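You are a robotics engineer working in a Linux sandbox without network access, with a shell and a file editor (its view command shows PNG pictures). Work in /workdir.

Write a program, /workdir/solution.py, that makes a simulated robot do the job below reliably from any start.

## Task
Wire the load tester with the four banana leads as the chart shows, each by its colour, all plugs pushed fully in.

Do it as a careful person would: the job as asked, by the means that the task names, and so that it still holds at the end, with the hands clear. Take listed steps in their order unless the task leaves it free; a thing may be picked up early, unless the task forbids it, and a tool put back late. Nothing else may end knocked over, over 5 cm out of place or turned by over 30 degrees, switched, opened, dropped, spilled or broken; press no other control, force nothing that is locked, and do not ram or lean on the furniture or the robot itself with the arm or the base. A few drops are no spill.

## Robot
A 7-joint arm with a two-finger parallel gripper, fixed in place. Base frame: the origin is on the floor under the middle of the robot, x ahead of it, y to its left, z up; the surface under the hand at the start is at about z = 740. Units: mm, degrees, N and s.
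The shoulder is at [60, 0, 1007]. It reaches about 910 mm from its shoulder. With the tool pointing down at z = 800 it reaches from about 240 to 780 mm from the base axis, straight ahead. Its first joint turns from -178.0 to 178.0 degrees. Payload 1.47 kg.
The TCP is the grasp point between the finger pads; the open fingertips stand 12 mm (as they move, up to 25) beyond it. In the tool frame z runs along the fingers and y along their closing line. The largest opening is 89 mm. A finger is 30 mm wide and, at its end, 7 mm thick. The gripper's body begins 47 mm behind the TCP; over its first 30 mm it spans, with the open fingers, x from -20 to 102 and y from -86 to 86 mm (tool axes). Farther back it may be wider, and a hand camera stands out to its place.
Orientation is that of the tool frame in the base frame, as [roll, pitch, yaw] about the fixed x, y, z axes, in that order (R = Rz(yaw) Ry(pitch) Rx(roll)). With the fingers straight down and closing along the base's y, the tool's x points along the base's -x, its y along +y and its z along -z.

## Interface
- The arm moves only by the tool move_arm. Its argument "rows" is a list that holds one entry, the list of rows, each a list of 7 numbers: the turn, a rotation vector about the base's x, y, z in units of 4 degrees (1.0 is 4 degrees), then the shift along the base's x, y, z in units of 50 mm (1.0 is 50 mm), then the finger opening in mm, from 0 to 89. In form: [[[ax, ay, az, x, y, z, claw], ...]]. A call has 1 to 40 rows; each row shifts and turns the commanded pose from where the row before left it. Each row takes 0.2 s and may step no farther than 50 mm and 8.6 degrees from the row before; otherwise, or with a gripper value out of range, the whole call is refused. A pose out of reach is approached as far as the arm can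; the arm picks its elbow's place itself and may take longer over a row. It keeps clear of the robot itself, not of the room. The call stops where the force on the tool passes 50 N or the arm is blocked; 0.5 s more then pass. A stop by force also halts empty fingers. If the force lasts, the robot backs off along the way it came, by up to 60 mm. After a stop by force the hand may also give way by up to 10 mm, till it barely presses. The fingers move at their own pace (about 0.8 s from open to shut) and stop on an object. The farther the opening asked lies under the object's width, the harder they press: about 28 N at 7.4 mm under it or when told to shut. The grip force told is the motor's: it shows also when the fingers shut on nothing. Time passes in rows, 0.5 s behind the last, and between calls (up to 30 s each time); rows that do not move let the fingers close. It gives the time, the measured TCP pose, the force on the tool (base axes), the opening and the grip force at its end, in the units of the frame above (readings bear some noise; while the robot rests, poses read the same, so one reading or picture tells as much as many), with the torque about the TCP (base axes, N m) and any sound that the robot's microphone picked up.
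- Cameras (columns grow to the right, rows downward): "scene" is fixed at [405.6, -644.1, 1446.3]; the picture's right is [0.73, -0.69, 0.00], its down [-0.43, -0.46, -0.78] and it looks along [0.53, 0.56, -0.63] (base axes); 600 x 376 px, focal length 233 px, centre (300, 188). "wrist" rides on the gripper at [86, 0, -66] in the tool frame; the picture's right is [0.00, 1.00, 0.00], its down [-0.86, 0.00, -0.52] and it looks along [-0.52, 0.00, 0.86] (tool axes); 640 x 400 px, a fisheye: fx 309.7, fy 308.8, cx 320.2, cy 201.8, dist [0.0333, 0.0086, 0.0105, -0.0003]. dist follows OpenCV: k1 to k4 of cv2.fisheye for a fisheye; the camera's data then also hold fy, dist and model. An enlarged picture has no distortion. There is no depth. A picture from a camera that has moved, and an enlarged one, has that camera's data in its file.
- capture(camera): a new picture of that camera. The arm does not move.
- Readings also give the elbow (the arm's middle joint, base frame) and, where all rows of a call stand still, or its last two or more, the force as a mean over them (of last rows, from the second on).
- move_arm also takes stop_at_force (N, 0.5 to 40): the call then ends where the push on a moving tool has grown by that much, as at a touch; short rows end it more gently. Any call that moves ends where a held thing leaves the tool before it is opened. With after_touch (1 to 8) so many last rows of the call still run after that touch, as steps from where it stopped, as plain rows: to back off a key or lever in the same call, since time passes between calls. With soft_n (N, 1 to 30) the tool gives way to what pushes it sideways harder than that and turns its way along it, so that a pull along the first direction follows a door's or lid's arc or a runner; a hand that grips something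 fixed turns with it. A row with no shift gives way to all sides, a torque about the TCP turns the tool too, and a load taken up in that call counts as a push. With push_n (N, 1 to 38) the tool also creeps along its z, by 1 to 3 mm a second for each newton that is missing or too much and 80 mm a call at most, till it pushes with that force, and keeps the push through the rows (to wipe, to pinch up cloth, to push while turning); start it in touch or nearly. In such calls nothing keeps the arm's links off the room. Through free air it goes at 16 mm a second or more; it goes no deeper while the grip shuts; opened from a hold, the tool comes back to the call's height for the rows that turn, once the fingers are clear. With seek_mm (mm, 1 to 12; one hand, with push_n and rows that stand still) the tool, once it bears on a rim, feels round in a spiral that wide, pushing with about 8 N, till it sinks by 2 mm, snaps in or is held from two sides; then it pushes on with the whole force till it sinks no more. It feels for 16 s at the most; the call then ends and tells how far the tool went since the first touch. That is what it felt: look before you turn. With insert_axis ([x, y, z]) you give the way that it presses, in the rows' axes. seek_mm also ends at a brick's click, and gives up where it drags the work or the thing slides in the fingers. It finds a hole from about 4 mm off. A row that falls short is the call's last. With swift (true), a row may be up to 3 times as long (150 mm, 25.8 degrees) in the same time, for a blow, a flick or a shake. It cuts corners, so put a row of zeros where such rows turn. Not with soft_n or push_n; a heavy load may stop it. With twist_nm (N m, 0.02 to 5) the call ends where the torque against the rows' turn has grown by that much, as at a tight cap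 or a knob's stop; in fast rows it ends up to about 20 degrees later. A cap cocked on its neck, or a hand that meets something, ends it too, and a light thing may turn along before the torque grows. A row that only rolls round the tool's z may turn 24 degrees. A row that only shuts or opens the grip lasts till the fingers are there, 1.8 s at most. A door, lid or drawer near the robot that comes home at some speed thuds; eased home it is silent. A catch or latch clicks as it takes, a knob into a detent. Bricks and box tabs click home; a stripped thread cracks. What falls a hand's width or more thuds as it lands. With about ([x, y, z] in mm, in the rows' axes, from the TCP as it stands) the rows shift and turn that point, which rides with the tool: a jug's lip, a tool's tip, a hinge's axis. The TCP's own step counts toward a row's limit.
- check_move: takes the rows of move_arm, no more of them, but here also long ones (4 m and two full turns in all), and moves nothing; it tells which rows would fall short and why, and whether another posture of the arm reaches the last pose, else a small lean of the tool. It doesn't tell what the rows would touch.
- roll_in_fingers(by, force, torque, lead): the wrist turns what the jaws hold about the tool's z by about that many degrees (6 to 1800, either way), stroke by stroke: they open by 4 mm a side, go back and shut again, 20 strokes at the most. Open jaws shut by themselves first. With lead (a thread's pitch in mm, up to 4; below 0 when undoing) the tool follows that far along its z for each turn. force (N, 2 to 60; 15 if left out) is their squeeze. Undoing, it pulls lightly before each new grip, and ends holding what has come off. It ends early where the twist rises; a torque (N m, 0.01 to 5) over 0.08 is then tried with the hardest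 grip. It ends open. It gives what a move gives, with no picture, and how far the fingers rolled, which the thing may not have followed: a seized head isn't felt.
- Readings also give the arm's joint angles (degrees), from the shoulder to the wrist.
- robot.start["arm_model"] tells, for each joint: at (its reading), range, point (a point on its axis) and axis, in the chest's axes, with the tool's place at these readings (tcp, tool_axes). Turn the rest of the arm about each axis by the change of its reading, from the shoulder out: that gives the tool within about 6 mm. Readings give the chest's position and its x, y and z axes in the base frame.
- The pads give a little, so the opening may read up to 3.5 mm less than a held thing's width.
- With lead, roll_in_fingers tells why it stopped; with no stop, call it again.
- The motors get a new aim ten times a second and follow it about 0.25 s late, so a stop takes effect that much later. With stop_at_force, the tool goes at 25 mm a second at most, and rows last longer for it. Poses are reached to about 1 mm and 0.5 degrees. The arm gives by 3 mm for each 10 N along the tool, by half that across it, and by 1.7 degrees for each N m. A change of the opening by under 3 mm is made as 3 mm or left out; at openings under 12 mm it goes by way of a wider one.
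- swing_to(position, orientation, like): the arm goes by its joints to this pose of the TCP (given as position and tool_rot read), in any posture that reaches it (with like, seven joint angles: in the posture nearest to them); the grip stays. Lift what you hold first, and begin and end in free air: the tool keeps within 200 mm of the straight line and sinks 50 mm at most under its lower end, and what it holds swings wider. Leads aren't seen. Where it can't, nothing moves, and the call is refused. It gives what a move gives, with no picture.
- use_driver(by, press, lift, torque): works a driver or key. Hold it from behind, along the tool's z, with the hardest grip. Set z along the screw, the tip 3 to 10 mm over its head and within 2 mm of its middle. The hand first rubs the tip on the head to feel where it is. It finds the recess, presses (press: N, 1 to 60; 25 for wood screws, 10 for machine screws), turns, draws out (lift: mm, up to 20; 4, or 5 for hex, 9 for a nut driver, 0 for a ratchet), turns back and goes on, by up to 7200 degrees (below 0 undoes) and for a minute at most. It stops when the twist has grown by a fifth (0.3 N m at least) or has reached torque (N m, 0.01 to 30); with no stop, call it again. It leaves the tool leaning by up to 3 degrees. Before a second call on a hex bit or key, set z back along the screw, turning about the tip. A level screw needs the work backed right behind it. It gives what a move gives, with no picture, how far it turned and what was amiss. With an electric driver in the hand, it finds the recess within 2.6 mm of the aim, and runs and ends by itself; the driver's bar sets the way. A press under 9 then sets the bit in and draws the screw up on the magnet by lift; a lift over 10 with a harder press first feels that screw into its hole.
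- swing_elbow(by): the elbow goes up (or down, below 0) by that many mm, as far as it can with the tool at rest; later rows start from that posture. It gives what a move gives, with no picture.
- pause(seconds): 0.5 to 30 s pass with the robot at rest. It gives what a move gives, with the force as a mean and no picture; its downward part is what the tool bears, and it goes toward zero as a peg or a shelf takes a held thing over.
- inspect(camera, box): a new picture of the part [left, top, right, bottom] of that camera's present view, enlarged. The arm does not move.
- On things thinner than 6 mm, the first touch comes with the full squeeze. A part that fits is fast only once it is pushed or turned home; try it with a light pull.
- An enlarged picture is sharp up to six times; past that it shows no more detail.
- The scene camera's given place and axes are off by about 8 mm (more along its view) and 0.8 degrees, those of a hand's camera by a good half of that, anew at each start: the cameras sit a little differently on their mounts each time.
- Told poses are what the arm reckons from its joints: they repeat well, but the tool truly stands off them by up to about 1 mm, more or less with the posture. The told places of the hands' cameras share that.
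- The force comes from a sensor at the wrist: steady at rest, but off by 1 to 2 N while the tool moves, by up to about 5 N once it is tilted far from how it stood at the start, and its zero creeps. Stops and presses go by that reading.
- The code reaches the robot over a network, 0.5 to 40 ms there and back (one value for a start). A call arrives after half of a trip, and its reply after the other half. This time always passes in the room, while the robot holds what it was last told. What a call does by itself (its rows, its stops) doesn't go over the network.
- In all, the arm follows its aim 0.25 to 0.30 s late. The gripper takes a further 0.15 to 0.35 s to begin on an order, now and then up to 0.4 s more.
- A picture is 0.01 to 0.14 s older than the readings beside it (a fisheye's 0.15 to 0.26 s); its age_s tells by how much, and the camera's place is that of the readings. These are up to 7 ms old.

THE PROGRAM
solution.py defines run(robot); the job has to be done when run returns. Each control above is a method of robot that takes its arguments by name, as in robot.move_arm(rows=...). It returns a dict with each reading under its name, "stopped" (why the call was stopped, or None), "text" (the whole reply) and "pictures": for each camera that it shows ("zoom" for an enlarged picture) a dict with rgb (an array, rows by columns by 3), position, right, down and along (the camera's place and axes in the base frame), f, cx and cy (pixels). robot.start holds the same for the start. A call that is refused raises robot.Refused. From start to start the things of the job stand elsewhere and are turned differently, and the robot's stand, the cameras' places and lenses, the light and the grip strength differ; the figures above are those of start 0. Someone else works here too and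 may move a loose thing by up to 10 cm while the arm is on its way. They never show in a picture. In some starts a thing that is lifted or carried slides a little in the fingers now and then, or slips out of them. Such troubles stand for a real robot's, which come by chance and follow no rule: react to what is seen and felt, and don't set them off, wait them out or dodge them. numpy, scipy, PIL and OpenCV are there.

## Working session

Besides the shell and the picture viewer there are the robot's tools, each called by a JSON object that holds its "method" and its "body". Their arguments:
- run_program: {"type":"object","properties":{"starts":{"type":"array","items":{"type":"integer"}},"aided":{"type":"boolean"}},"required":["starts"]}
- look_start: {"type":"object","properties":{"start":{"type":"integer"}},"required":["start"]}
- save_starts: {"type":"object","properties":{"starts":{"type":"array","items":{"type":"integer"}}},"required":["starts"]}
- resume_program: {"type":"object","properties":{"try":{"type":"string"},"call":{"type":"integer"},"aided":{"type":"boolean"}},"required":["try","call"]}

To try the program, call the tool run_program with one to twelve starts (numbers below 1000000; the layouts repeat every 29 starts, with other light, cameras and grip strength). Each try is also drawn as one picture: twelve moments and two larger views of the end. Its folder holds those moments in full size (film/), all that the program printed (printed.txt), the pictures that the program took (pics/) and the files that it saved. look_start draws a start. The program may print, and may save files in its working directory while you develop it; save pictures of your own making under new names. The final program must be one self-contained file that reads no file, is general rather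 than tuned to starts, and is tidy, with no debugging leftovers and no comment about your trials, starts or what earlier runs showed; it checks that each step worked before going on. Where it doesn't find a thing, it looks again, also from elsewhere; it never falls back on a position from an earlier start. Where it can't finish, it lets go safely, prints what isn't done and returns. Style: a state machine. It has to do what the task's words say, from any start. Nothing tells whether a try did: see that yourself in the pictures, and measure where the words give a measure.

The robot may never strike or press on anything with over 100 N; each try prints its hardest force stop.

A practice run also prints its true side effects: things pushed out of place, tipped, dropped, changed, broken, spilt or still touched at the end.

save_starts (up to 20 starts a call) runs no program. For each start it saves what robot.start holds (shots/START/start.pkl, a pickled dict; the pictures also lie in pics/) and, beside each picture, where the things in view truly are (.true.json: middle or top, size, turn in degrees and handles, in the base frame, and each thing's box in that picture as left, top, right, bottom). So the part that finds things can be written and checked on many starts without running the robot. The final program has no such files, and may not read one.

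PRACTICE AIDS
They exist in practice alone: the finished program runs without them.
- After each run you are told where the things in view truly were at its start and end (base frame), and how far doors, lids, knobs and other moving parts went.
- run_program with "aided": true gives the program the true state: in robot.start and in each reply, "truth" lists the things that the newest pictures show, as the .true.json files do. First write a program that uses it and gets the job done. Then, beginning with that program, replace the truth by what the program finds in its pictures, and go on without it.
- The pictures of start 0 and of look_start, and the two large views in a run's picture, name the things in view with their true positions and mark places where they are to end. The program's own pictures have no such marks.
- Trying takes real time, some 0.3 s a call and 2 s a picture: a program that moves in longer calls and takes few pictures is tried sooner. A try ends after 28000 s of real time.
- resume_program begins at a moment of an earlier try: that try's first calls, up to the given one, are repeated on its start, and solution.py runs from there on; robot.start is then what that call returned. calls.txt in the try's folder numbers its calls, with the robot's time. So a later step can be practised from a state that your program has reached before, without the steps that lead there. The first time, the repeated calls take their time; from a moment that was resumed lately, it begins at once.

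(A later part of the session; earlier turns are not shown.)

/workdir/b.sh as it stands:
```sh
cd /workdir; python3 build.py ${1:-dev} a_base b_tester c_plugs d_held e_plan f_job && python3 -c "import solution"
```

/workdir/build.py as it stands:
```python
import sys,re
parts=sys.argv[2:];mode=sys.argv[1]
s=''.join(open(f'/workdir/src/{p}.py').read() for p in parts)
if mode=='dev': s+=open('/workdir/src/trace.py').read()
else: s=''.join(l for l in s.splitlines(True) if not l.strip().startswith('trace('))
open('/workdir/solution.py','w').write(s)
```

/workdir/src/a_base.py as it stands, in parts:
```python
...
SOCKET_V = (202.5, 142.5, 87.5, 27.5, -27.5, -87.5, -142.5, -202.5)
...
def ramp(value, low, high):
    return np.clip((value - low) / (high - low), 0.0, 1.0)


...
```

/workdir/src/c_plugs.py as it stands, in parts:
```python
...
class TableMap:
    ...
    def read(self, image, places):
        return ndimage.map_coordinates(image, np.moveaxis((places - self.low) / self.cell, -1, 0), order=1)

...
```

```bash
cd /workdir && cat src/f_job.py
```

```text
# ---------------------------------------------------------------- the job

class Job:
    """A state machine: each state does one step, checks it and returns the next state."""

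    MAX_PICKS = 36
    LOOKOUTS = ((-120, 0, 260), (-200, 0, 280), (-120, 170, 200), (-120, -170, 200))

    def __init__(self, robot):
        self.robot = robot
        self.arm = Arm(robot)
        self.kinematics = Kinematics(robot.start)
        self.tester = None
        self.sightings = []
        self.wiring = None
        self.filled = set()            # sockets that hold a plug
        self.home = set()              # sockets whose plug was seen fully in
        self.snapped = set()
        self.presses = Counter()
        self.failures = Counter()
        self.picks = 0
        self.mirages = []              # supposed plugs that a close look did not bear out
        self.overview = None
        self.plug = self.socket = self.hold = self.gap = self.hole = None
        self.table_felt = None
        self.rim_hits = 0

    def run(self):
        state = self.find_tester
        try:
            while state:
                trace("==", state.__name__)
                state = state()
        except self.robot.Refused as refusal:
            print("A move was refused:", refusal)
            self.let_go()
        self.report()

    # ---- helpers

    def pose(self, place, height, angle=0.0, lean=0.0):
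        """A pose of the TCP at a place (u, v) and a height over the table."""
        return (self.tester.world(*place, self.tester.table + height),
                hand_axes(self.tester.heading + angle, lean))

    def rise(self, height):
        lift = self.tester.table + height - self.arm.position[2]
        if lift > 5:
            self.arm.move(self.arm.position + lift * UP, step=25)

    def travel(self, place, height, angle=0.0, lean=0.0):
        """Goes to a pose above the tester's height, from wherever the hand is."""
        self.rise(120)
        self.arm.move(*self.pose(place, height, angle, lean), opening=READY_OPENING, step=45, rest=1)

    def has_room(self, place, angle):
        """Whether the hand can reach down to the table here, turned so, clear of the tester and its plugs."""
        cos, sin = direction(angle)
        if place[0] + (HAND_OUTLINE @ [cos, -sin]).max() > -4:
            return False
        plugged = np.array([(u, SOCKET_V[s]) for s in self.filled for u in (-10, -20, -30)]).reshape(-1, 2)
        x, y, _ = self.tester.world(*place, 0.0) - self.kinematics.point[1]
        wrist_turn = wrap(self.tester.heading - np.degrees(np.arctan2(y, x))) + angle
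        return wrist_turn > -13 and angle < 176 and not count_within(plugged, place, angle, 21, 25)

    def lean_to_reach(self, place, angle):
        for lean in (5.0, 9.0, 13.0):
            if self.kinematics.posture(*self.pose(place, 45, angle, lean))[1] < 0.5:
                break
        return lean

    def grasp_angles(self, plug):
        """The hand's angle for a plug and whether it takes the plug the wrong way round; None if there is no room.
        Closing fingers turn a plug that lies askew between them."""
        options = []
        for reverse, skew in itertools.product((False, True), np.arange(-40, 41, 4)):
            angle = (plug.angle + 180 * reverse + skew + 90) % 360 - 90
            if self.has_room(plug.point(GRASP_AT), angle):
                options.append((abs(skew) + 36 * reverse, angle, reverse))
        return min(options)[1:] if options else None

    def obstacles(self, table, plug):
        return {colour: table.obstacles(colour, plug, any(self.wiring[s] == colour for s in self.filled))
                for colour in COLOURS}

    def trust(self, plug):
        return plug.score - 0.25 * sum(mirage.colour == plug.colour and np.linalg.norm(mirage.place - plug.place) < 25
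                                       for mirage in self.mirages)

    def holding(self):
        return 9.5 < self.arm.width < 13.5

    def failed(self, reason):
        """Counts a failed try at the present plug and starts over with empty fingers."""
        trace("FAILED", self.plug.colour, reason)
        self.failures[self.plug.colour] += 1
        self.arm.move(self.arm.position, opening=max(READY_OPENING, self.arm.opening), rest=2)
        return self.survey

    def aim_tip(self, target):
        """The pose that holds the plug square to the panel with its tip at a point."""
        axes = self.tester.axes @ self.hold.axes.T
        return target - axes @ self.hold.tip(), axes

    def tip_depth(self):
        return self.tester.local(self.arm.position + self.arm.axes @ self.hold.tip())[0]

    def push_step(self, advance, load, axes):
        """One step into the panel that gives way sideways and makes up for the arm's sag."""
        inward = self.tester.axes[:, 0]
        sideways = load - inward * (load @ inward)
        self.arm.move(self.arm.aim + advance * (inward + 0.2 * UP) + 0.3 * sideways,
                      turn_by(0.7 * turn_between(self.arm.axes, axes)) @ self.arm.aim_axes, rest=2)

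    def push_home(self, zero, axes, deepest, strongest):
        """Pushes until the plug snaps in and sits on its stop. Tells "home", "rim" or "short"."""
        inward = self.tester.axes[:, 0]
        outcome = "short"
        for _ in range(45):
            load = self.arm.force - zero
            push, depth = -load @ inward, self.tip_depth()
            trace("  push", self.tester.local(self.arm.position + self.arm.axes @ self.hold.tip()).round(1), (load @ self.tester.axes).round(1))
            if self.arm.snapped:
                self.push_step(2.0, load, axes)
                trace("  push", self.tester.local(self.arm.position + self.arm.axes @ self.hold.tip()).round(1), ((self.arm.force - zero) @ self.tester.axes).round(1))
                self.snapped.add(self.socket)
                outcome = "home"
                break
            if push > 8 and depth < 3.2 or push > 18 and depth < 6:
                outcome = "rim"
                break
            if push > strongest or depth > deepest:
                break
            self.push_step(2.2 if push < 6 else 1.8, load, axes)
        self.arm.move(self.arm.position + 0.5 * inward, axes, rest=2)
        return outcome

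    def let_go(self):
        try:
            self.arm.move(self.arm.position, self.arm.axes, opening=max(READY_OPENING, self.arm.opening), rest=4)
            if self.tester:
                self.rise(200)
        except self.robot.Refused as refusal:
            print("Could not lift the hand:", refusal)

    def report(self):
        if self.wiring is None:
            print("Not done: the " + ("chart could not be read." if self.tester else "tester was not found."))
            return
        for socket, colour in enumerate(self.wiring):
            if socket not in self.home:
                state = "was not seen fully in" if socket in self.filled else "is not plugged in"
                print(f"Not done: the {colour} plug for socket {socket + 1} from the left {state}.")
        if len(self.home) == len(self.wiring):
            print("All eight plugs are fully in.")

    # ---- states

    def find_tester(self):
        """Guesses the tester's place from afar and confirms it from above; looks around if that fails."""
        pictures = self.robot.start["pictures"]
        views = [View(pictures["scene"], on_hand=False), View(pictures["wrist"])]
        tried = []
        for bearing in (45, 0, 90, -45, 135, -90):
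            rough = next(guess for guess in tester_guesses(views)
                         if all(np.linalg.norm(guess.origin - origin) > 30 for origin in tried))
            tried.append(rough.origin)
            if self.swing_to(rough.world(-190.0, 0.0, TABLE_Z + 340), hand_axes(rough.heading, 10)):
                views.append(self.arm.look())
                tester = match_red_sockets(views[-1], rough)
                self.sightings = sight_sockets(views[-1], tester, 7) if tester else []
                if len(self.sightings) >= 5:
                    self.tester = adjust(self.sightings, tester)[0]
                    return self.read_chart
            if self.swing_to(np.r_[420 * direction(bearing), TABLE_Z + 380], hand_axes(bearing + 20, 10)):
                views.append(self.arm.look())
        return None

    def swing_to(self, position, axes):
        joints, miss = self.kinematics.posture(position, axes)
        if miss > 2:
            return False
        try:
            self.arm.swing(position, axes, joints)
        except self.robot.Refused:
            return False
        return self.arm.move(opening=READY_OPENING, rest=4)

    def read_chart(self):
        for place, height, lean in (((-100, 0), 300, 33), ((-70, 0), 320, 30), ((-110, 40), 330, 28)):
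            self.travel(place, height, lean=lean)
            self.wiring = read_wiring(self.arm.look([130, 90, 510, 270]), self.tester)
            if self.wiring:
                return self.calibrate
        return None

    def calibrate(self):
        """Sights the sockets from several sides, which fixes both the tester and the camera's mount."""
        for place, height, angle, lean in (((-90, 0), 140, 0, 20), ((-60, -20), 135, 0, -8),
                                           ((-60, -20), 135, 70, 0), ((-60, -20), 135, -10, 5)):
            self.travel(place, height, angle, lean)
            self.sightings += sight_sockets(self.arm.look(), self.tester, 7)
            self.tester, self.arm.mount, miss = adjust(self.sightings, self.tester)
            trace("FIT", np.round([*self.tester.origin[:2], self.tester.heading, self.tester.table], 3).tolist(), self.arm.mount.round(3).tolist(), round(miss, 2))
        return self.survey if miss < 1.5 else self.leave

    def survey(self):
        """Finds the loose plugs and picks the one to do next."""
        wanted = Counter(colour for socket, colour in enumerate(self.wiring) if socket not in self.filled)
        self.picks += 1
        if not wanted or self.picks > self.MAX_PICKS:
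            return self.verify
        for number in range(len(self.LOOKOUTS)):
            u, v, height = self.LOOKOUTS[number]
            self.travel((u, v), height, lean=-10)
            if abs(self.arm.joints[2]) > 70:
                self.arm.raise_elbow()
            self.overview = TableMap(self.arm.look(), self.tester, (-400, -400), (30, 400), 1.0)
            loose = [self.overview.refine(plug) for colour, count in wanted.items()
                     for plug in sorted(self.overview.plugs(colour), key=self.trust, reverse=True)[:count]
                     if self.trust(plug) > 0.4]
            trace("loose", [(p.colour, p.place.round().tolist(), round(p.angle), round(float(p.score), 2)) for p in loose])
            loose = [plug for plug in loose if self.grasp_angles(plug)]
            if loose:
                clearances = [{colour: plug.distance(dots) for colour, dots in self.obstacles(self.overview, plug).items()}
                              for plug in loose]
                self.plug, self.socket = next_move(loose, self.wiring, self.filled, clearances, self.failures)
                return self.grasp
        return self.verify

    def look_closely(self):
        """Measures the chosen plug from near by; gives the cables around it, or None if it is gone."""
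        angle, _ = self.grasp_angles(self.plug)
        place = self.plug.point(-5) + 15 * direction(angle)
        lean = self.lean_to_reach(self.plug.point(GRASP_AT), angle) - 5
        self.travel(place - 2 * lean * direction(angle), 125, angle, lean)
        table = TableMap(self.arm.look([190, 20, 450, 280]), self.tester, self.plug.place - 75, self.plug.place + 75, 0.5)
        near = [plug for plug in table.plugs(self.plug.colour) if np.linalg.norm(plug.place - self.plug.place) < 25]
        if not near:
            self.mirages.append(self.plug)
            return None
        self.plug = table.refine(min(near, key=lambda plug: np.linalg.norm(plug.place - self.plug.place)))
        trace("plug", self.plug.colour, self.plug.place.round(1), round(self.plug.angle, 1), round(self.plug.score, 2))
        return np.vstack(list(self.obstacles(table, self.plug).values()))

    def grasp(self):
        """Takes the plug by its body, first sweeping aside cables that lie over it."""
        arm = self.arm
        obstacles = self.look_closely()
        if obstacles is None or not self.grasp_angles(self.plug):
            return self.failed("not there")
        angle, reverse = self.grasp_angles(self.plug)
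        place = self.plug.point(GRASP_AT)
        lean = self.lean_to_reach(place, angle)
        opening = READY_OPENING + 34 * abs(np.sin(np.radians(angle - self.plug.angle)))
        tips = FINGER_REACH * np.cos(np.radians(lean)) + FINGER_HALF_WIDTH * np.sin(np.radians(lean))
        place = place - 20 * np.sin(np.radians(lean)) * direction(angle)
        over_plug = tips + 2 * PLUG_RADIUS + 1.2
        offset = np.zeros(2)
        hits = count_within(obstacles, place, angle, FINGER_HALF_WIDTH + 2, opening / 2 + 8)
        trace("grasp angle", round(angle, 1), "reverse", reverse, "lean", lean, "opening", round(opening), "hits", hits)
        if hits > 12:
            offset = landing_offset(obstacles, place, angle, lambda spot: self.has_room(spot, angle),
                                    self.failures[self.plug.colour])
            trace("SWEEP", offset.round())
            arm.move(*self.pose(place + offset, tips + 65, angle, lean), opening=0.0, rest=3)
            arm.move(*self.pose(place + offset, over_plug, angle, lean), step=5, stop_at_force=5)
            arm.move(self.pose(place, arm.position[2] - self.tester.table)[0], step=4, stop_at_force=10)
            arm.move(opening=opening, rest=4)
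        else:
            arm.move(*self.pose(place, tips + 65, angle, lean), opening=opening)
            arm.move(*self.pose(place, over_plug + 2, angle, lean), step=12)
        arm.settle(*self.pose(place, over_plug + 1, angle, lean))
        for force in (3, 4):
            arm.move(arm.aim - 20 * UP, step=2, stop_at_force=force)
            stand = arm.position[2] - tips - self.tester.table
            trace("stand", round(stand, 2))
            if stand < 1.2:
                break
        if stand > 5.5:
            return self.failed("landed on something")
        self.table_felt = self.tester.table + (stand if stand < 2.2 else 0.0)
        arm.move(arm.position + (1.0 if stand < 2.2 else 0.3) * UP)
        arm.move(opening=0.0, rest=3)
        if not self.holding():
            return self.failed(f"width {arm.width}")
        level = turn("z", self.tester.heading + angle + 180 * reverse)
        middle = self.tester.world(*self.plug.point(GRASP_AT), self.table_felt + PLUG_RADIUS) - GRASP_AT * level[:, 0]
        self.hold = Hold(arm.axes.T @ (middle - arm.position) * [1, 0, 1], arm.axes.T @ level)
        self.rim_hits = 0
        if hits > 12:
            back = min(60.0, 25 - min(0.0, offset @ level[:2, 0]), place[0] + 210)
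            arm.move(arm.aim + 8 * UP - max(back, 0.0) * level[:, 0], step=10)
        return self.set_down if reverse or stand >= 2.2 or lean > 10 else self.carry

    def carry(self):
        """Lifts the plug over the others and brings it before its socket."""
        arm = self.arm
        socket = self.tester.socket(self.socket)
        inward = self.tester.axes[:, 0]
        position, axes = self.aim_tip(socket - 32 * inward + 24 * UP)
        for goal, turned, step in ((np.r_[arm.aim[:2], position[2]], None, 15), (position, axes, 20)):
            if not (arm.move(goal, turned, step=step) and self.holding()):
                return self.set_down if self.holding() else self.lost
        return self.align

    def lost(self):
        return self.failed("the plug slipped out")

    def align(self):
        """Sees pin and socket in one picture through the gap between the fingers."""
        arm = self.arm
        socket = self.tester.socket(self.socket) + (self.table_felt - self.tester.table) * UP
        for standoff in (16.5, 14.5, 19):
            arm.move(*self.aim_tip(socket - standoff * self.tester.axes[:, 0]), step=10, rest=2)
            if not self.holding():
                return self.lost
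            view = arm.look([260, 240, 380, 360])
            hold, clarity = fit_hold(view, arm.position, arm.axes, self.hold)
            hole, roundness = find_socket(view, self.tester, socket, 4, 5.0)
            trace("ALIGN", self.socket, "tip", self.tester.local(arm.position + arm.axes @ hold.tip()).round(1), "hole", self.tester.local(hole).round(1), round(roundness, 2), "felt z", socket[2].round(1), "hold", hold.middle.round(1))
            if clarity < 0.6:
                continue
            tipped = np.linalg.norm(turn_between(self.hold.axes, hold.axes))
            self.hold = hold
            lean = np.degrees(np.arcsin(hold.axes[2, 0]))
            trace("lean", round(lean, 1), "front", round(hold.middle @ hold.axes[:, 0], 1))
            if not -5 < lean < 17 or not 5.5 < hold.middle @ hold.axes[:, 0] - 20 * hold.axes[2, 0] < 19:
                break
            if roundness > 0.5 and tipped < 3:
                self.hole = hole if self.rim_hits else np.r_[hole[:2], 0.7 * socket[2] + 0.3 * hole[2]]
                self.sight = arm.axes.T @ (view.place - arm.position)
                return self.insert
        self.failures[self.plug.colour] += 1
        return self.set_down

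    def insert(self):
        """Leads the pin into the hole and pushes it home."""
        arm = self.arm
        inward = self.tester.axes[:, 0]
        position, axes = self.aim_tip(self.hole - 4 * inward)
        arm.settle(position, axes)
        arm.move(rest=3)
        zero = arm.force
        arm.move(arm.aim + 9 * inward, step=1.5, stop_at_force=3)
        if self.rim_hits >= 2 and self.tip_depth() < 3:
            arm.move(rest=3, push_n=5, seek_mm=4, insert_axis=inward.tolist())
            arm.move(axes=axes)
        arm.move(rest=2)
        if not self.holding():
            return self.lost
        outcome = self.push_home(zero, axes, deepest=23, strongest=34)
        trace("OUTCOME", self.socket, outcome)
        if outcome != "rim":
            return self.release
        # The tip lies on the panel, which tells how far along its line of sight it is.
        ray = self.hold.tip() - self.sight
        correction = np.clip(self.tip_depth(), -6, 6) / (inward @ arm.axes @ ray)
        self.hold = Hold(self.hold.middle - correction * ray, self.hold.axes)
        arm.move(arm.aim - 10 * inward, step=4)
        self.rim_hits += 1
        if self.rim_hits <= 3:
            return self.align
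        self.failures[self.plug.colour] += 1
        return self.set_down

    def release(self):
        self.arm.move(opening=READY_OPENING, rest=3)
        self.arm.move(self.arm.aim + 50 * UP - 8 * self.tester.axes[:, 0], step=15)
        self.filled.add(self.socket)
        return self.survey if self.socket in self.snapped else self.check_seat

    def set_down(self):
        """Lays a badly held plug on a free spot, pointing at the panel, to take it anew."""
        arm = self.arm
        reverse = self.hold.axes[0, 0] > 0
        here = self.tester.local(arm.position)[:2]
        leads = self.obstacles(self.overview, self.plug)
        dots = np.vstack(list(leads.values()))
        spots = []
        for u, v, angle in itertools.product(range(-170, -69, 15), range(-230, 231, 10), (0, 20, -12)):
            turned = (angle + 180 * reverse + 90) % 360 - 90
            spot = np.array([u, v], float)
            if np.linalg.norm(spot - here) < 150 and self.has_room(spot, turned) and self.has_room(spot, angle):
                hits = count_within(dots, spot + 8 * direction(angle), angle, 32, 24)
                far = max(0.0, np.linalg.norm(self.tester.world(u, v, 0.0)) - 700)
                spots.append((25 * np.log1p(hits) + 0.4 * np.linalg.norm(spot - here) + abs(angle) + far, u, v, turned))
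        _, u, v, turned = min(spots, default=(0, min(here[0], -80), here[1], 175 * reverse))
        trace("SET DOWN", u, v, turned)
        lean = np.clip(np.degrees(np.arcsin(self.hold.axes[2, 0])) * (-1 if reverse else 1), 0, 13)
        if here[0] > -60:
            arm.move(arm.aim - 10 * self.tester.axes[:, 0], step=10)
        self.rise(80)
        arm.move(*self.pose((u, v), 80, turned, lean), step=20)
        if self.holding():
            arm.move(self.pose((u, v), 42)[0], step=10)
            arm.move(self.pose((u, v), 26)[0], step=2, stop_at_force=3)
            arm.move(arm.position + UP, opening=READY_OPENING, rest=4)
        return self.survey

    def seat_gaps(self, sockets):
        """How far the plugs in neighbouring sockets stand out, seen from above."""
        v = np.mean([SOCKET_V[socket] for socket in sockets])
        self.travel((-25, v), 140, lean=3)
        table = TableMap(self.arm.look([225, 60, 415, 250]), self.tester, (-75, v - 55), (0, v + 55), 0.25, SOCKET_HEIGHT)
        return {socket: table.seat_gap(self.wiring[socket], socket) for socket in sockets}

    def judge_seat(self, socket, gap):
        """Books a socket as home or empty; tells whether its plug needs a further push."""
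        if gap is None:
            self.filled.discard(socket)
            self.snapped.discard(socket)
        elif gap < (2.6 if socket in self.snapped else 1.5 if self.presses[socket] else -9):
            self.home.add(socket)
        elif self.presses[socket] < 3:
            self.socket, self.gap = socket, gap
            return True
        return False

    def check_seat(self):
        pending = self.judge_seat(self.socket, self.seat_gaps([self.socket])[self.socket])
        return self.press_home if pending else self.survey

    def press_home(self):
        """Takes the plug by its boot, so that the fingers push on its shoulder and cannot slide."""
        arm = self.arm
        self.presses[self.socket] += 1
        level = hand_axes(0, 5).T
        self.hold = Hold(level @ [FINGER_HALF_WIDTH - BODY_REAR + 1.5, 0, 0] + [0, 0, 17], level)
        inward = self.tester.axes[:, 0]
        depth = PIN_TIP - BODY_FRONT - self.gap
        position, axes = self.aim_tip(self.tester.socket(self.socket) + depth * inward)
        arm.move(position + 60 * UP, axes)
        arm.move(position, step=5, stop_at_force=8)
        arm.settle(position, axes)
        arm.move(rest=3)
        zero = arm.force
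        arm.move(opening=0.0, rest=3)
        trace("PRESS width", arm.width)
        outcome = self.push_home(zero, axes, deepest=26, strongest=28 + 6 * min(self.presses[self.socket], 2))
        trace("PRESS outcome", outcome)
        arm.move(opening=READY_OPENING, rest=3)
        arm.move(arm.aim + 50 * UP - 8 * inward, step=15)
        return self.check_seat

    def verify(self):
        """Looks at every plug in the panel once more."""
        count = len(self.filled)
        self.home.clear()
        for module in range(len(MODULE_V)):
            sockets = [socket for socket in (2 * module, 2 * module + 1) if socket in self.filled]
            for socket, gap in (self.seat_gaps(sockets) if sockets else {}).items():
                if self.judge_seat(socket, gap):
                    return self.press_home
        return self.survey if len(self.filled) < count else self.leave

    def leave(self):
        self.travel((-130, 0), 270)
        return None


def run(robot):
    Job(robot).run()
```

```bash
cd /workdir && python3 - <<'E'
p='src/f_job.py'
s=open(p).read()
old='''        return plug.score - 0.25 * sum(mirage.colour == plug.colour and np.linalg.norm(mirage.place - plug.place) < 25
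                                       for mirage in self.mirages)
'''
new='''        """A plug's score, less where a loose plug is unlikely to be."""
        if any(np.linalg.norm(plug.place - (-20, SOCKET_V[socket])) < 14 for socket in self.filled):
            return 0.0
        doubts = sum(mirage.colour == plug.colour and np.linalg.norm(mirage.place - plug.place) < 25
                     for mirage in self.mirages)
        return plug.score - 0.25 * doubts - 0.15 * ramp(-plug.place[0], 240, 310)
'''
assert old in s
open(p,'w').write(s.replace(old,new))
E
sh b.sh
```

```text
(no output)
```

{"method": "run_program", "body": {"starts": [4,7,2]}}

```text
start 4: the program ran to its end; ended at 423 s after 344 calls; force stops 0; side effects: none; picture: runs/014_start4/film.png
truly, at the start (base frame, mm): blue banana lead middle [384.0, 2.0, 744.0]; blue banana plug middle [494.0, 62.0, 746.0], turned -58.0 degrees; blue banana plug middle [497.0, 22.0, 747.0], turned -84.0 degrees; red banana lead middle [344.0, -75.0, 744.0]; red banana plug middle [468.0, -102.0, 746.0], turned 69.0 degrees; red banana plug middle [444.0, -147.0, 746.0], turned 64.0 degrees; black banana lead middle [379.0, -256.0, 743.0]; black banana plug middle [497.0, -215.0, 746.0], turned 97.0 degrees; black banana plug middle [504.0, -267.0, 746.0], turned 97.0 degrees; yellow banana lead middle [366.0, -345.0, 743.0]; yellow banana plug middle [491.0, -337.0, 746.0], turned 82.0 degrees; yellow banana plug middle [484.0, -388.0, 746.0], turned 82.0 degrees; red scrap tray middle [383.0, -550.0, 755.0], turned -90.0 degrees; orange relay middle [398.0, -685.0, 831.0], turned 90.0 degrees; clear cover middle [398.0, -735.0, 848.0], turned -90.0 degrees
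truly, at the end (base frame, mm): blue banana lead middle [439.0, -276.0, 764.0]; blue banana plug middle [554.0, -250.0, 780.0], turned -90.0 degrees; blue banana plug middle [554.0, -305.0, 780.0], turned -90.0 degrees; red banana lead middle [434.0, -43.0, 760.0]; red banana plug middle [554.0, -20.0, 780.0], turned 90.0 degrees; red banana plug middle [554.0, -75.0, 780.0], turned 90.0 degrees; black banana lead middle [471.0, -82.0, 766.0]; black banana plug middle [554.0, 40.0, 780.0], turned 90.0 degrees; black banana plug middle [554.0, -189.0, 780.0], turned 90.0 degrees; yellow banana lead middle [470.0, -211.0, 767.0]; yellow banana plug middle [554.0, -134.0, 780.0], turned 90.0 degrees; yellow banana plug middle [554.0, -364.0, 780.0], turned 90.0 degrees; wiring chart middle [744.0, -157.0, 873.0], turned -90.0 degrees
All eight plugs are fully in.

start 7: the program ran to its end; ended at 453 s after 366 calls; force stops 0; side effects: none; picture: runs/014_start7/film.png
truly, at the start (base frame, mm): blue banana lead middle [345.0, 248.0, 743.0]; blue banana plug middle [387.0, 366.0, 746.0], turned 148.0 degrees; blue banana plug middle [431.0, 339.0, 746.0], turned 148.0 degrees; red banana lead middle [440.0, 217.0, 743.0]; red banana plug middle [507.0, 323.0, 746.0], turned 136.0 degrees; red banana plug middle [544.0, 286.0, 746.0], turned 136.0 degrees; black banana lead middle [532.0, 153.0, 743.0]; black banana plug middle [610.0, 250.0, 746.0], turned 129.0 degrees; black banana plug middle [643.0, 210.0, 746.0], turned 129.0 degrees; yellow banana lead middle [541.0, 44.0, 743.0]; yellow banana plug middle [642.0, 118.0, 746.0], turned 114.0 degrees; yellow banana plug middle [663.0, 70.0, 746.0], turned 114.0 degrees
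truly, at the end (base frame, mm): blue banana lead middle [606.0, 156.0, 760.0]; blue banana plug middle [713.0, 212.0, 780.0], turned 135.0 degrees; blue banana plug middle [674.0, 251.0, 780.0], turned 135.0 degrees; red banana lead middle [442.0, 312.0, 761.0]; red banana plug middle [512.0, 413.0, 780.0], turned 135.0 degrees; red banana plug middle [551.0, 374.0, 780.0], turned 136.0 degrees; black banana lead middle [505.0, 389.0, 789.0]; black banana plug middle [469.0, 456.0, 780.0], turned 135.0 degrees; black banana plug middle [631.0, 293.0, 780.0], turned 134.0 degrees; yellow banana lead middle [598.0, 176.0, 762.0]; yellow banana plug middle [593.0, 332.0, 780.0], turned 135.0 degrees; yellow banana plug middle [755.0, 169.0, 780.0], turned 135.0 degrees; wiring chart middle [748.0, 449.0, 873.0], turned -45.0 degrees
All eight plugs are fully in.

start 2: the program ran to its end; ended at 955 s after 796 calls; force stops 7, the hardest at 76 N; side effects: none; picture: runs/014_start2/film.png
truly, at the start (base frame, mm): blue banana lead middle [51.0, 319.0, 743.0]; blue banana plug middle [84.0, 440.0, 746.0], turned 153.0 degrees; blue banana plug middle [130.0, 416.0, 746.0], turned 153.0 degrees; red banana lead middle [170.0, 394.0, 743.0]; red banana plug middle [152.0, 518.0, 746.0], turned 176.0 degrees; red banana plug middle [204.0, 514.0, 746.0], turned 176.0 degrees; black banana lead middle [308.0, 373.0, 743.0]; black banana plug middle [280.0, 495.0, 746.0], turned -179.0 degrees; black banana plug middle [332.0, 496.0, 746.0], turned -179.0 degrees; yellow banana lead middle [510.0, 397.0, 743.0]; yellow banana plug middle [475.0, 517.0, 746.0], turned -176.0 degrees; yellow banana plug middle [526.0, 521.0, 746.0], turned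 -176.0 degrees
truly, at the end (base frame, mm): blue banana lead middle [373.0, 443.0, 764.0]; blue banana plug middle [350.0, 554.0, 780.0], turned -180.0 degrees; blue banana plug middle [405.0, 554.0, 780.0], turned -1.0 degrees; red banana lead middle [138.0, 439.0, 761.0]; red banana plug middle [175.0, 554.0, 780.0], turned -180.0 degrees; red banana plug middle [120.0, 554.0, 780.0], turned -180.0 degrees; black banana lead middle [175.0, 460.0, 772.0]; black banana plug middle [290.0, 554.0, 780.0], turned 180.0 degrees; black banana plug middle [60.0, 554.0, 780.0], turned -180.0 degrees; yellow banana lead middle [351.0, 455.0, 774.0]; yellow banana plug middle [465.0, 554.0, 780.0], turned 180.0 degrees; yellow banana plug middle [235.0, 552.0, 780.0], turned 3.0 degrees; wiring chart middle [269.0, 750.0, 873.0], turned 0.0 degrees
All eight plugs are fully in.
```

```bash
cd /workdir; grep -v "^   move\|^  push\|^  socket" runs/014_start2/log.txt | cut -c1-230
```

```text
== find_tester
red sockets 0.51350105
== read_chart
chart Counter({('black', 'red', 'red', 'yellow', 'black', 'blue', 'blue', 'yellow'): 9})
== calibrate
FIT [266.03, 556.867, 90.06, 739.729] [0.348, 0.075, 0.085, -0.039, 2.751, 1.839] 0.09
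FIT [265.576, 564.628, 89.988, 738.195] [0.044, 0.074, 0.185, 0.141, 5.162, 8.87] 0.14
FIT [262.213, 564.215, 89.96, 738.032] [0.007, 0.099, 0.202, 3.316, 4.565, 8.848] 0.14
FIT [262.41, 564.381, 90.097, 738.199] [-0.098, 0.169, 0.094, 2.606, 4.083, 8.856] 0.21
== survey
loose [('black', [-69.0, -17.0], 2, 0.96), ('black', [-68.0, -70.0], 2, 0.93), ('red', [-46.0, 111.0], -3, 0.99), ('red', [-49.0, 59.0], -3, 0.99), ('yellow', [-46.0, -213.0], 3, 0.99), ('yellow', [-43.0, -264.0], 3, 0.99), ('blue
plan 2.92 [('black', -17, 4), ('red', 111, 2), ('blue', 179, 5), ('yellow', -212, 7), ('blue', 132, 6), ('black', -69, 0), ('red', 58, 1), ('yellow', -264, 3)]
== grasp
plug black [-68.6 -17.1] 1.8 0.98
grasp angle 1.8 reverse False lean 5.0 opening 20 hits 0
stand 1.19
== carry
== align
hold slide/side/pitch [-0.97  0.65  0.01] 0.76
ALIGN 4 tip [-17.5 -27.4 779.3] hole [ -0.  -27.2 779. ] 0.84 felt z 779.4 hold [-8.2  0.7 22.6]
lean 4.9 front 10.1
== insert
OUTCOME 4 home
== release
== survey
loose [('black', [-56.0, -76.0], 5, 0.92), ('red', [-47.0, 111.0], -3, 0.98), ('red', [-50.0, 59.0], -3, 0.98), ('yellow', [-48.0, -212.0], 3, 0.99), ('yellow', [-45.0, -263.0], 5, 0.99), ('blue', [-150.0, 133.0], -28, 0.99), ('bl
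plan 3.65 [('red', 110, 2), ('yellow', -212, 7), ('blue', 178, 6), ('black', -75, 0), ('blue', 132, 5), ('red', 58, 1), ('yellow', -263, 3)]
== grasp
plug red [-45.3 110.5] -3.5 1.0
grasp angle -3.5 reverse False lean 5.0 opening 20 hits 0
stand 1.19
== carry
== align
hold slide/side/pitch [-0.91  0.62 -0.14] 0.63
ALIGN 2 tip [-17.7  87.7 779.2] hole [ -0.   87.9 779.2] 0.89 felt z 779.4 hold [-8.   0.6 22.8]
lean 4.9 front 10.0
== insert
OUTCOME 2 home
== release
== survey
loose [('black', [-55.0, -76.0], 5, 0.97), ('red', [-44.0, 57.0], 7, 0.99), ('yellow', [-47.0, -213.0], 3, 1.0), ('yellow', [-44.0, -264.0], 4, 0.99), ('blue', [-126.0, 179.0], -27, 0.99), ('blue', [-150.0, 133.0], -28, 0.97)]
plan 3.66 [('yellow', -212, 7), ('blue', 178, 5), ('blue', 132, 6), ('black', -76, 0), ('red', 56, 1), ('yellow', -264, 3)]
== grasp
plug yellow [ -44.7 -212.2] 4.6 1.0
grasp angle 4.6 reverse False lean 5.0 opening 20 hits 0
stand 1.59
stand 1.49
== carry
== align
hold slide/side/pitch [-3.37  0.49 -0.12] 0.67
ALIGN 7 tip [ -19.4 -200.9  779.6] hole [   0.  -202.   778.8] 0.89 felt z 779.7 hold [-4.9  0.5 22.2]
lean 5.2 front 6.9
== set_down
SET DOWN -80 -180 0
== survey
loose [('black', [-56.0, -75.0], 5, 0.96), ('red', [-44.0, 58.0], 7, 1.0), ('yellow', [-72.0, -177.0], 1, 1.0), ('yellow', [-45.0, -262.0], 1, 0.98), ('blue', [-150.0, 134.0], -27, 0.98), ('blue', [-126.0, 181.0], -28, 0.98)]
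plan 3.69 [('blue', 180, 5), ('yellow', -177, 7), ('blue', 134, 6), ('black', -74, 0), ('red', 58, 1), ('yellow', -262, 3)]
== grasp
plug blue [-122.  179.] -27.1 1.0
grasp angle -15.1 reverse False lean 5.0 opening 27 hits 0
stand 1.59
stand 1.79
== carry
== align
hold slide/side/pitch [0.15 0.66 0.14] 0.78
ALIGN 5 tip [-16.1 -87.4 779.6] hole [  0.  -87.5 779.7] 0.89 felt z 780.0 hold [-9.2  0.7 22.8]
lean 5.4 front 11.3
== insert
OUTCOME 5 home
== release
== survey
loose [('black', [-54.0, -77.0], 5, 0.96), ('red', [-28.0, 52.0], 10, 0.95), ('yellow', [-45.0, -265.0], 1, 0.99), ('yellow', [-72.0, -179.0], 0, 0.99), ('blue', [-128.0, 126.0], 49, 0.9)]
plan 2.79 [('blue', 126, 6), ('black', -76, 0), ('red', 52, 1), ('yellow', -179, 7), ('yellow', -264, 3)]
== grasp
plug blue [-125.8  127.3] 47.8 1.0
grasp angle 47.8 reverse False lean 5.0 opening 20 hits 32
SWEEP [0. 0.]
stand 1.79
stand 1.79
== carry
== align
hold slide/side/pitch [-2.1   0.73 -0.29] 0.71
ALIGN 6 tip [ -18.2 -140.2  779.7] hole [   0.  -142.2  779.8] 0.83 felt z 780.0 hold [-6.9  0.7 22.7]
lean 5.5 front 9.0
== insert
OUTCOME 6 home
== release
== survey
loose [('black', [-52.0, -77.0], 4, 0.95), ('red', [-28.0, 63.0], 21, 0.87), ('yellow', [-72.0, -179.0], 0, 1.0), ('yellow', [-44.0, -264.0], 0, 0.98)]
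plan 2.19 [('black', -76, 0), ('red', 62, 1), ('yellow', -178, 7), ('yellow', -264, 3)]
== grasp
plug black [-51.7 -76.8] 3.5 0.94
grasp angle 3.5 reverse False lean 5.0 opening 20 hits 1849
SWEEP [-0.  4.]
stand 11.49
stand 3.29
== set_down
SET DOWN -80 10 0
== survey
loose [('black', [-57.0, 19.0], 33, 0.9), ('red', [-28.0, 62.0], 21, 0.87), ('yellow', [-71.0, -179.0], 0, 1.0), ('yellow', [-44.0, -265.0], 1, 0.99)]
plan 1.18 [('black', 18, 0), ('red', 62, 1), ('yellow', -179, 7), ('yellow', -264, 3)]
== grasp
plug black [-55.8  20.6] 28.5 0.98
grasp angle 28.5 reverse False lean 5.0 opening 20 hits 3
stand 1.69
stand 1.69
== carry
== align
hold slide/side/pitch [ 1.91  0.18 -9.36] 0.82
ALIGN 0 tip [-15.3 202.  773.3] hole [ -0.  202.8 779.7] 0.86 felt z 779.9 hold [-11.    0.2  24.6]
lean 14.1 front 16.6
hold slide/side/pitch [-0.03  0.12 -1.53] 0.77
ALIGN 0 tip [-14.1 202.5 779. ] hole [  0.  202.7 779.9] 0.84 felt z 779.9 hold [-10.9   0.3  24.9]
lean 15.6 front 17.2
== insert
OUTCOME 0 short
== release
== check_seat
== survey
loose [('black', [-35.0, 172.0], 43, 0.97), ('red', [-27.0, 62.0], 21, 0.9), ('yellow', [-71.0, -180.0], 0, 1.0), ('yellow', [-44.0, -266.0], -1, 0.99)]
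plan 0.87 [('black', 172, 0), ('red', 61, 1), ('yellow', -180, 7), ('yellow', -266, 3)]
== grasp
plug black [-34.5 170.8] 44.5 0.88
grasp angle 12.5 reverse False lean 5.0 opening 38 hits 0
stand 0.89
== carry
== align
hold slide/side/pitch [ 0.39  0.25 -8.77] 0.73
ALIGN 0 tip [-16.6 202.3 773.3] hole [  0.  202.6 779.9] 0.86 felt z 779.1 hold [-9.1  0.3 23.9]
lean 13.8 front 14.5
hold slide/side/pitch [0.24 0.06 0.05] 0.77
ALIGN 0 tip [-14.3 202.7 778.6] hole [  0.  202.6 779.7] 0.84 felt z 779.1 hold [-9.3  0.3 24. ]
lean 13.7 front 14.7
== insert
OUTCOME 0 short
== release
== check_seat
== survey
loose [('black', [-38.0, 171.0], 41, 0.98), ('red', [-28.0, 61.0], 21, 0.91), ('yellow', [-73.0, -181.0], 0, 1.0), ('yellow', [-46.0, -266.0], 1, 0.99)]
plan 0.89 [('black', 170, 0), ('red', 61, 1), ('yellow', -180, 7), ('yellow', -265, 3)]
== grasp
plug black [-35.1 172. ] 42.7 0.85
grasp angle 14.7 reverse False lean 5.0 opening 36 hits 0
stand 0.79
== carry
== align
hold slide/side/pitch [ 0.52  0.34 -7.58] 0.74
ALIGN 0 tip [-16.6 203.2 774.4] hole [  0.  202.5 779.8] 0.84 felt z 779.0 hold [-10.1   0.3  24.2]
lean 12.7 front 15.1
hold slide/side/pitch [ 0.51 -0.01 -0.33] 0.76
ALIGN 0 tip [-13.8 202.7 779.2] hole [ -0.  202.4 779.8] 0.85 felt z 779.0 hold [-10.6   0.3  24.3]
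lean 13.0 front 15.8
== insert
OUTCOME 0 home
== release
== survey
loose [('red', [-27.0, 61.0], 22, 0.9), ('yellow', [-73.0, -181.0], 1, 1.0), ('yellow', [-45.0, -266.0], 3, 0.99)]
plan 2.92 [('red', 61, 1), ('yellow', -181, 7), ('yellow', -265, 3)]
== grasp
plug red [-22.5  64.2] 21.7 0.99
grasp angle 1.7 reverse False lean 5.0 opening 32 hits 215
SWEEP [0. 0.]
stand 16.99
stand 14.99
FAILED red landed on something
== survey
loose [('red', [-27.0, 63.0], 20, 0.9), ('yellow', [-72.0, -180.0], 0, 1.0), ('yellow', [-44.0, -266.0], -1, 0.99)]
plan 3.24 [('red', 62, 1), ('yellow', -180, 7), ('yellow', -265, 3)]
== grasp
plug red [-22.   64.6] 21.8 0.98
grasp angle 1.8 reverse False lean 5.0 opening 32 hits 117
SWEEP [  1. -24.]
stand 14.99
stand 12.99
FAILED red landed on something
== survey
loose [('red', [-26.0, 61.0], 19, 0.95), ('yellow', [-72.0, -180.0], 0, 1.0), ('yellow', [-45.0, -264.0], 3, 0.99)]
plan 3.13 [('yellow', -179, 7), ('red', 60, 1), ('yellow', -263, 3)]
== grasp
plug yellow [ -69.4 -179. ] 0.7 1.0
grasp angle 0.7 reverse False lean 5.0 opening 20 hits 0
stand 1.69
stand 1.69
== carry
== align
hold slide/side/pitch [-2.51  0.6  -0.01] 0.73
ALIGN 7 tip [ -19.3 -201.9  779.9] hole [   0.  -202.1  779.4] 0.89 felt z 779.9 hold [-7.2  0.6 22.5]
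lean 5.0 front 9.2
== insert
OUTCOME 7 home
== release
== survey
loose [('red', [-27.0, 61.0], 20, 0.92), ('yellow', [-44.0, -264.0], 5, 0.98)]
plan 3.37 [('yellow', -263, 3), ('red', 61, 1)]
== grasp
plug yellow [ -39.6 -265.6] 3.8 1.0
grasp angle 3.8 reverse False lean 5.0 opening 20 hits 0
stand 1.79
stand 1.79
== carry
== align
hold slide/side/pitch [-4.07  0.46 -0.14] 0.57
ALIGN 3 tip [-20.   27.8 779.8] hole [ -0.   27.6 779.5] 0.84 felt z 780.0 hold [-5.6  0.5 22.3]
hold slide/side/pitch [-5.23  0.59  4.41] 0.6
ALIGN 3 tip [-18.9  27.9 782.5] hole [ -0.   27.5 779.7] 0.85 felt z 780.0 hold [-4.5  0.6 21.9]
lean 0.7 front 4.8
== set_down
SET DOWN -95 -50 0
== survey
loose [('red', [-29.0, 60.0], 19, 0.92), ('yellow', [-88.0, -45.0], 43, 0.99)]
plan 2.26 [('red', 60, 1), ('yellow', -45, 3)]
== grasp
plug red [-22.3  62.3] 19.1 1.0
grasp angle 3.1 reverse False lean 5.0 opening 29 hits 0
stand 33.09
stand 31.09
FAILED red landed on something
== survey
loose [('red', [-27.0, 59.0], 18, 0.92), ('yellow', [-86.0, -46.0], 44, 0.99)]
plan 2.53 [('yellow', -45, 3), ('red', 59, 1)]
== grasp
plug yellow [-84.1 -42.8] 42.8 1.0
grasp angle 42.8 reverse False lean 5.0 opening 20 hits 0
stand 1.69
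stand 1.69
== carry
== align
hold slide/side/pitch [-1.6   0.06 -3.35] 0.69
ALIGN 3 tip [-18.1  28.3 777.2] hole [ -0.   27.9 779.5] 0.85 felt z 779.9 hold [-7.2  0.1 22.4]
lean 8.4 front 10.4
hold slide/side/pitch [ 0.1   0.3  -0.33] 0.74
ALIGN 3 tip [-14.5  28.  779.3] hole [ -0.   27.5 779.8] 0.84 felt z 779.9 hold [-7.3  0.4 22.4]
lean 8.7 front 10.6
== insert
OUTCOME 3 home
== release
== survey
loose [('red', [-26.0, 61.0], 19, 0.93)]
plan 2.93 [('red', 60, 1)]
== grasp
plug red [-24.1  62. ] 19.0 1.0
grasp angle 3.0 reverse False lean 5.0 opening 29 hits 0
stand 34.59
stand 34.79
FAILED red landed on something
== survey
loose [('red', [-25.0, 60.0], 19, 0.96)]
plan 2.27 [('red', 60, 1)]
== grasp
plug red [-21.8  60.9] 19.1 1.0
grasp angle 3.1 reverse False lean 5.0 opening 29 hits 0
stand 14.39
stand 14.59
FAILED red landed on something
== survey
loose [('red', [-26.0, 60.0], 19, 0.96)]
plan 3.64 [('red', 59, 1)]
== grasp
plug red [-22.5  61.6] 19.1 1.0
grasp angle 3.1 reverse False lean 5.0 opening 29 hits 0
stand 35.09
stand 34.99
FAILED red landed on something
== survey
loose [('red', [-29.0, 59.0], 15, 0.88)]
plan 4.06 [('red', 59, 1)]
== grasp
plug red [-22.3  63.7] 19.1 1.0
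grasp angle 3.1 reverse False lean 5.0 opening 29 hits 1
stand 34.09
stand 34.29
FAILED red landed on something
== survey
loose [('red', [-26.0, 60.0], 19, 0.93)]
plan 4.38 [('red', 59, 1)]
== grasp
plug red [-22.3  62. ] 19.1 1.0
grasp angle 3.1 reverse False lean 5.0 opening 29 hits 0
stand 13.89
stand 13.79
FAILED red landed on something
== survey
loose [('red', [-27.0, 60.0], 17, 0.92)]
plan 4.85 [('red', 59, 1)]
== grasp
plug red [-21.6  62.6] 19.7 0.99
grasp angle 3.7 reverse False lean 5.0 opening 29 hits 0
stand 7.69
stand 7.69
FAILED red landed on something
== survey
loose [('red', [-26.0, 60.0], 19, 0.96)]
plan 5.26 [('red', 60, 1)]
== grasp
plug red [-23.3  62.9] 18.9 1.0
grasp angle 2.9 reverse False lean 5.0 opening 29 hits 0
stand 33.89
stand 33.99
FAILED red landed on something
== survey
loose [('red', [-25.0, 60.0], 19, 0.97)]
plan 5.73 [('red', 59, 1)]
== grasp
plug red [-23.   61.1] 18.8 1.0
grasp angle 2.8 reverse False lean 5.0 opening 29 hits 0
stand 12.09
stand 11.99
FAILED red landed on something
== survey
loose [('red', [-28.0, 59.0], 16, 0.9)]
plan 4.97 [('red', 59, 1)]
== grasp
plug red [-21.8  62.3] 19.0 0.99
grasp angle 3.0 reverse False lean 5.0 opening 29 hits 0
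stand 6.59
stand 6.09
FAILED red landed on something
== survey
loose [('red', [-29.0, 60.0], 17, 0.87)]
plan 6.36 [('red', 59, 1)]
== grasp
plug red [-23.2  61.7] 18.8 1.0
grasp angle 2.8 reverse False lean 5.0 opening 29 hits 0
stand 13.99
stand 14.09
FAILED red landed on something
== survey
loose [('red', [-27.0, 58.0], 19, 0.93)]
plan 6.79 [('red', 58, 1)]
== grasp
plug red [-22.   60.9] 18.8 1.0
grasp angle 2.8 reverse False lean 5.0 opening 29 hits 0
stand 13.49
stand 13.19
FAILED red landed on something
== survey
loose [('red', [-27.0, 60.0], 18, 0.94)]
plan 7.33 [('red', 59, 1)]
== grasp
plug red [-22.1  61.8] 18.7 1.0
grasp angle 2.7 reverse False lean 5.0 opening 29 hits 0
stand 9.29
stand 8.39
FAILED red landed on something
== survey
loose [('red', [-25.0, 61.0], 18, 0.97)]
plan 7.68 [('red', 60, 1)]
== grasp
plug red [-23.4  61.8] 18.1 1.0
grasp angle 6.1 reverse False lean 5.0 opening 27 hits 0
stand 22.99
stand 22.99
FAILED red landed on something
== survey
loose [('red', [-26.0, 61.0], 15, 0.92)]
plan 8.31 [('red', 60, 1)]
== grasp
plug red [-23.9  62. ] 15.1 1.0
grasp angle 3.1 reverse False lean 5.0 opening 27 hits 1070
SWEEP [-36.   6.]
stand 3.29
stand 3.19
== set_down
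SET DOWN -80 120 0
== survey
loose [('red', [-68.0, 121.0], 17, 1.0)]
plan 6.61 [('red', 121, 1)]
== grasp
plug red [-67.3 122.5] 17.6 1.0
grasp angle 17.6 reverse False lean 5.0 opening 20 hits 32
SWEEP [23.  7.]
stand 1.59
stand 1.59
== carry
== align
hold slide/side/pitch [-0.19  0.37 -2.18] 0.83
ALIGN 1 tip [-16.6 143.3 778.1] hole [ -0.  142.6 779.5] 0.89 felt z 779.8 hold [-9.6  0.4 22.8]
lean 7.1 front 12.3
== insert
OUTCOME 1 home
== release
== survey
== verify
seat 0 black body 0.81 side 1.0 gap -0.75 step 0.94
seat 1 red body 1.0 side 1.25 gap -0.75 step 0.93
seat 3 yellow body 1.0 side -1.25 gap 2.25 step 0.94
seat 4 black body 0.85 side -1.0 gap 0.25 step 0.91
seat 5 blue body 1.0 side -1.75 gap 0.25 step 0.87
seat 6 blue body 1.0 side 1.0 gap 0.25 step 0.94
seat 7 yellow body 1.0 side 0.75 gap 0.0 step 0.92
== survey
loose [('red', [-55.0, 88.0], -52, 0.99)]
plan 6.4 [('red', 87, 2)]
== grasp
plug red [-52.5  86. ] -51.2 1.0
grasp angle -23.2 reverse False lean 5.0 opening 36 hits 0
stand 0.99
== carry
== align
hold slide/side/pitch [0.11 0.27 0.09] 0.62
ALIGN 2 tip [-16.8  88.  778.8] hole [ -0.   87.7 779.8] 0.88 felt z 779.2 hold [-8.8  0.3 22.6]
lean 4.7 front 10.6
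== insert
OUTCOME 2 home
== release
== survey
== verify
seat 0 black body 0.77 side 1.0 gap -1.0 step 0.92
seat 1 red body 1.0 side 1.25 gap -1.25 step 0.93
seat 2 red body 1.0 side -1.25 gap -0.25 step 0.95
seat 3 yellow body 1.0 side -2.0 gap 2.0 step 0.94
seat 4 black body 0.79 side -0.75 gap -0.25 step 0.77
seat 5 blue body 1.0 side -2.0 gap 0.0 step 0.89
seat 6 blue body 1.0 side 1.0 gap -1.0 step 0.94
seat 7 yellow body 1.0 side 0.5 gap -1.25 step 0.91
== leave
```

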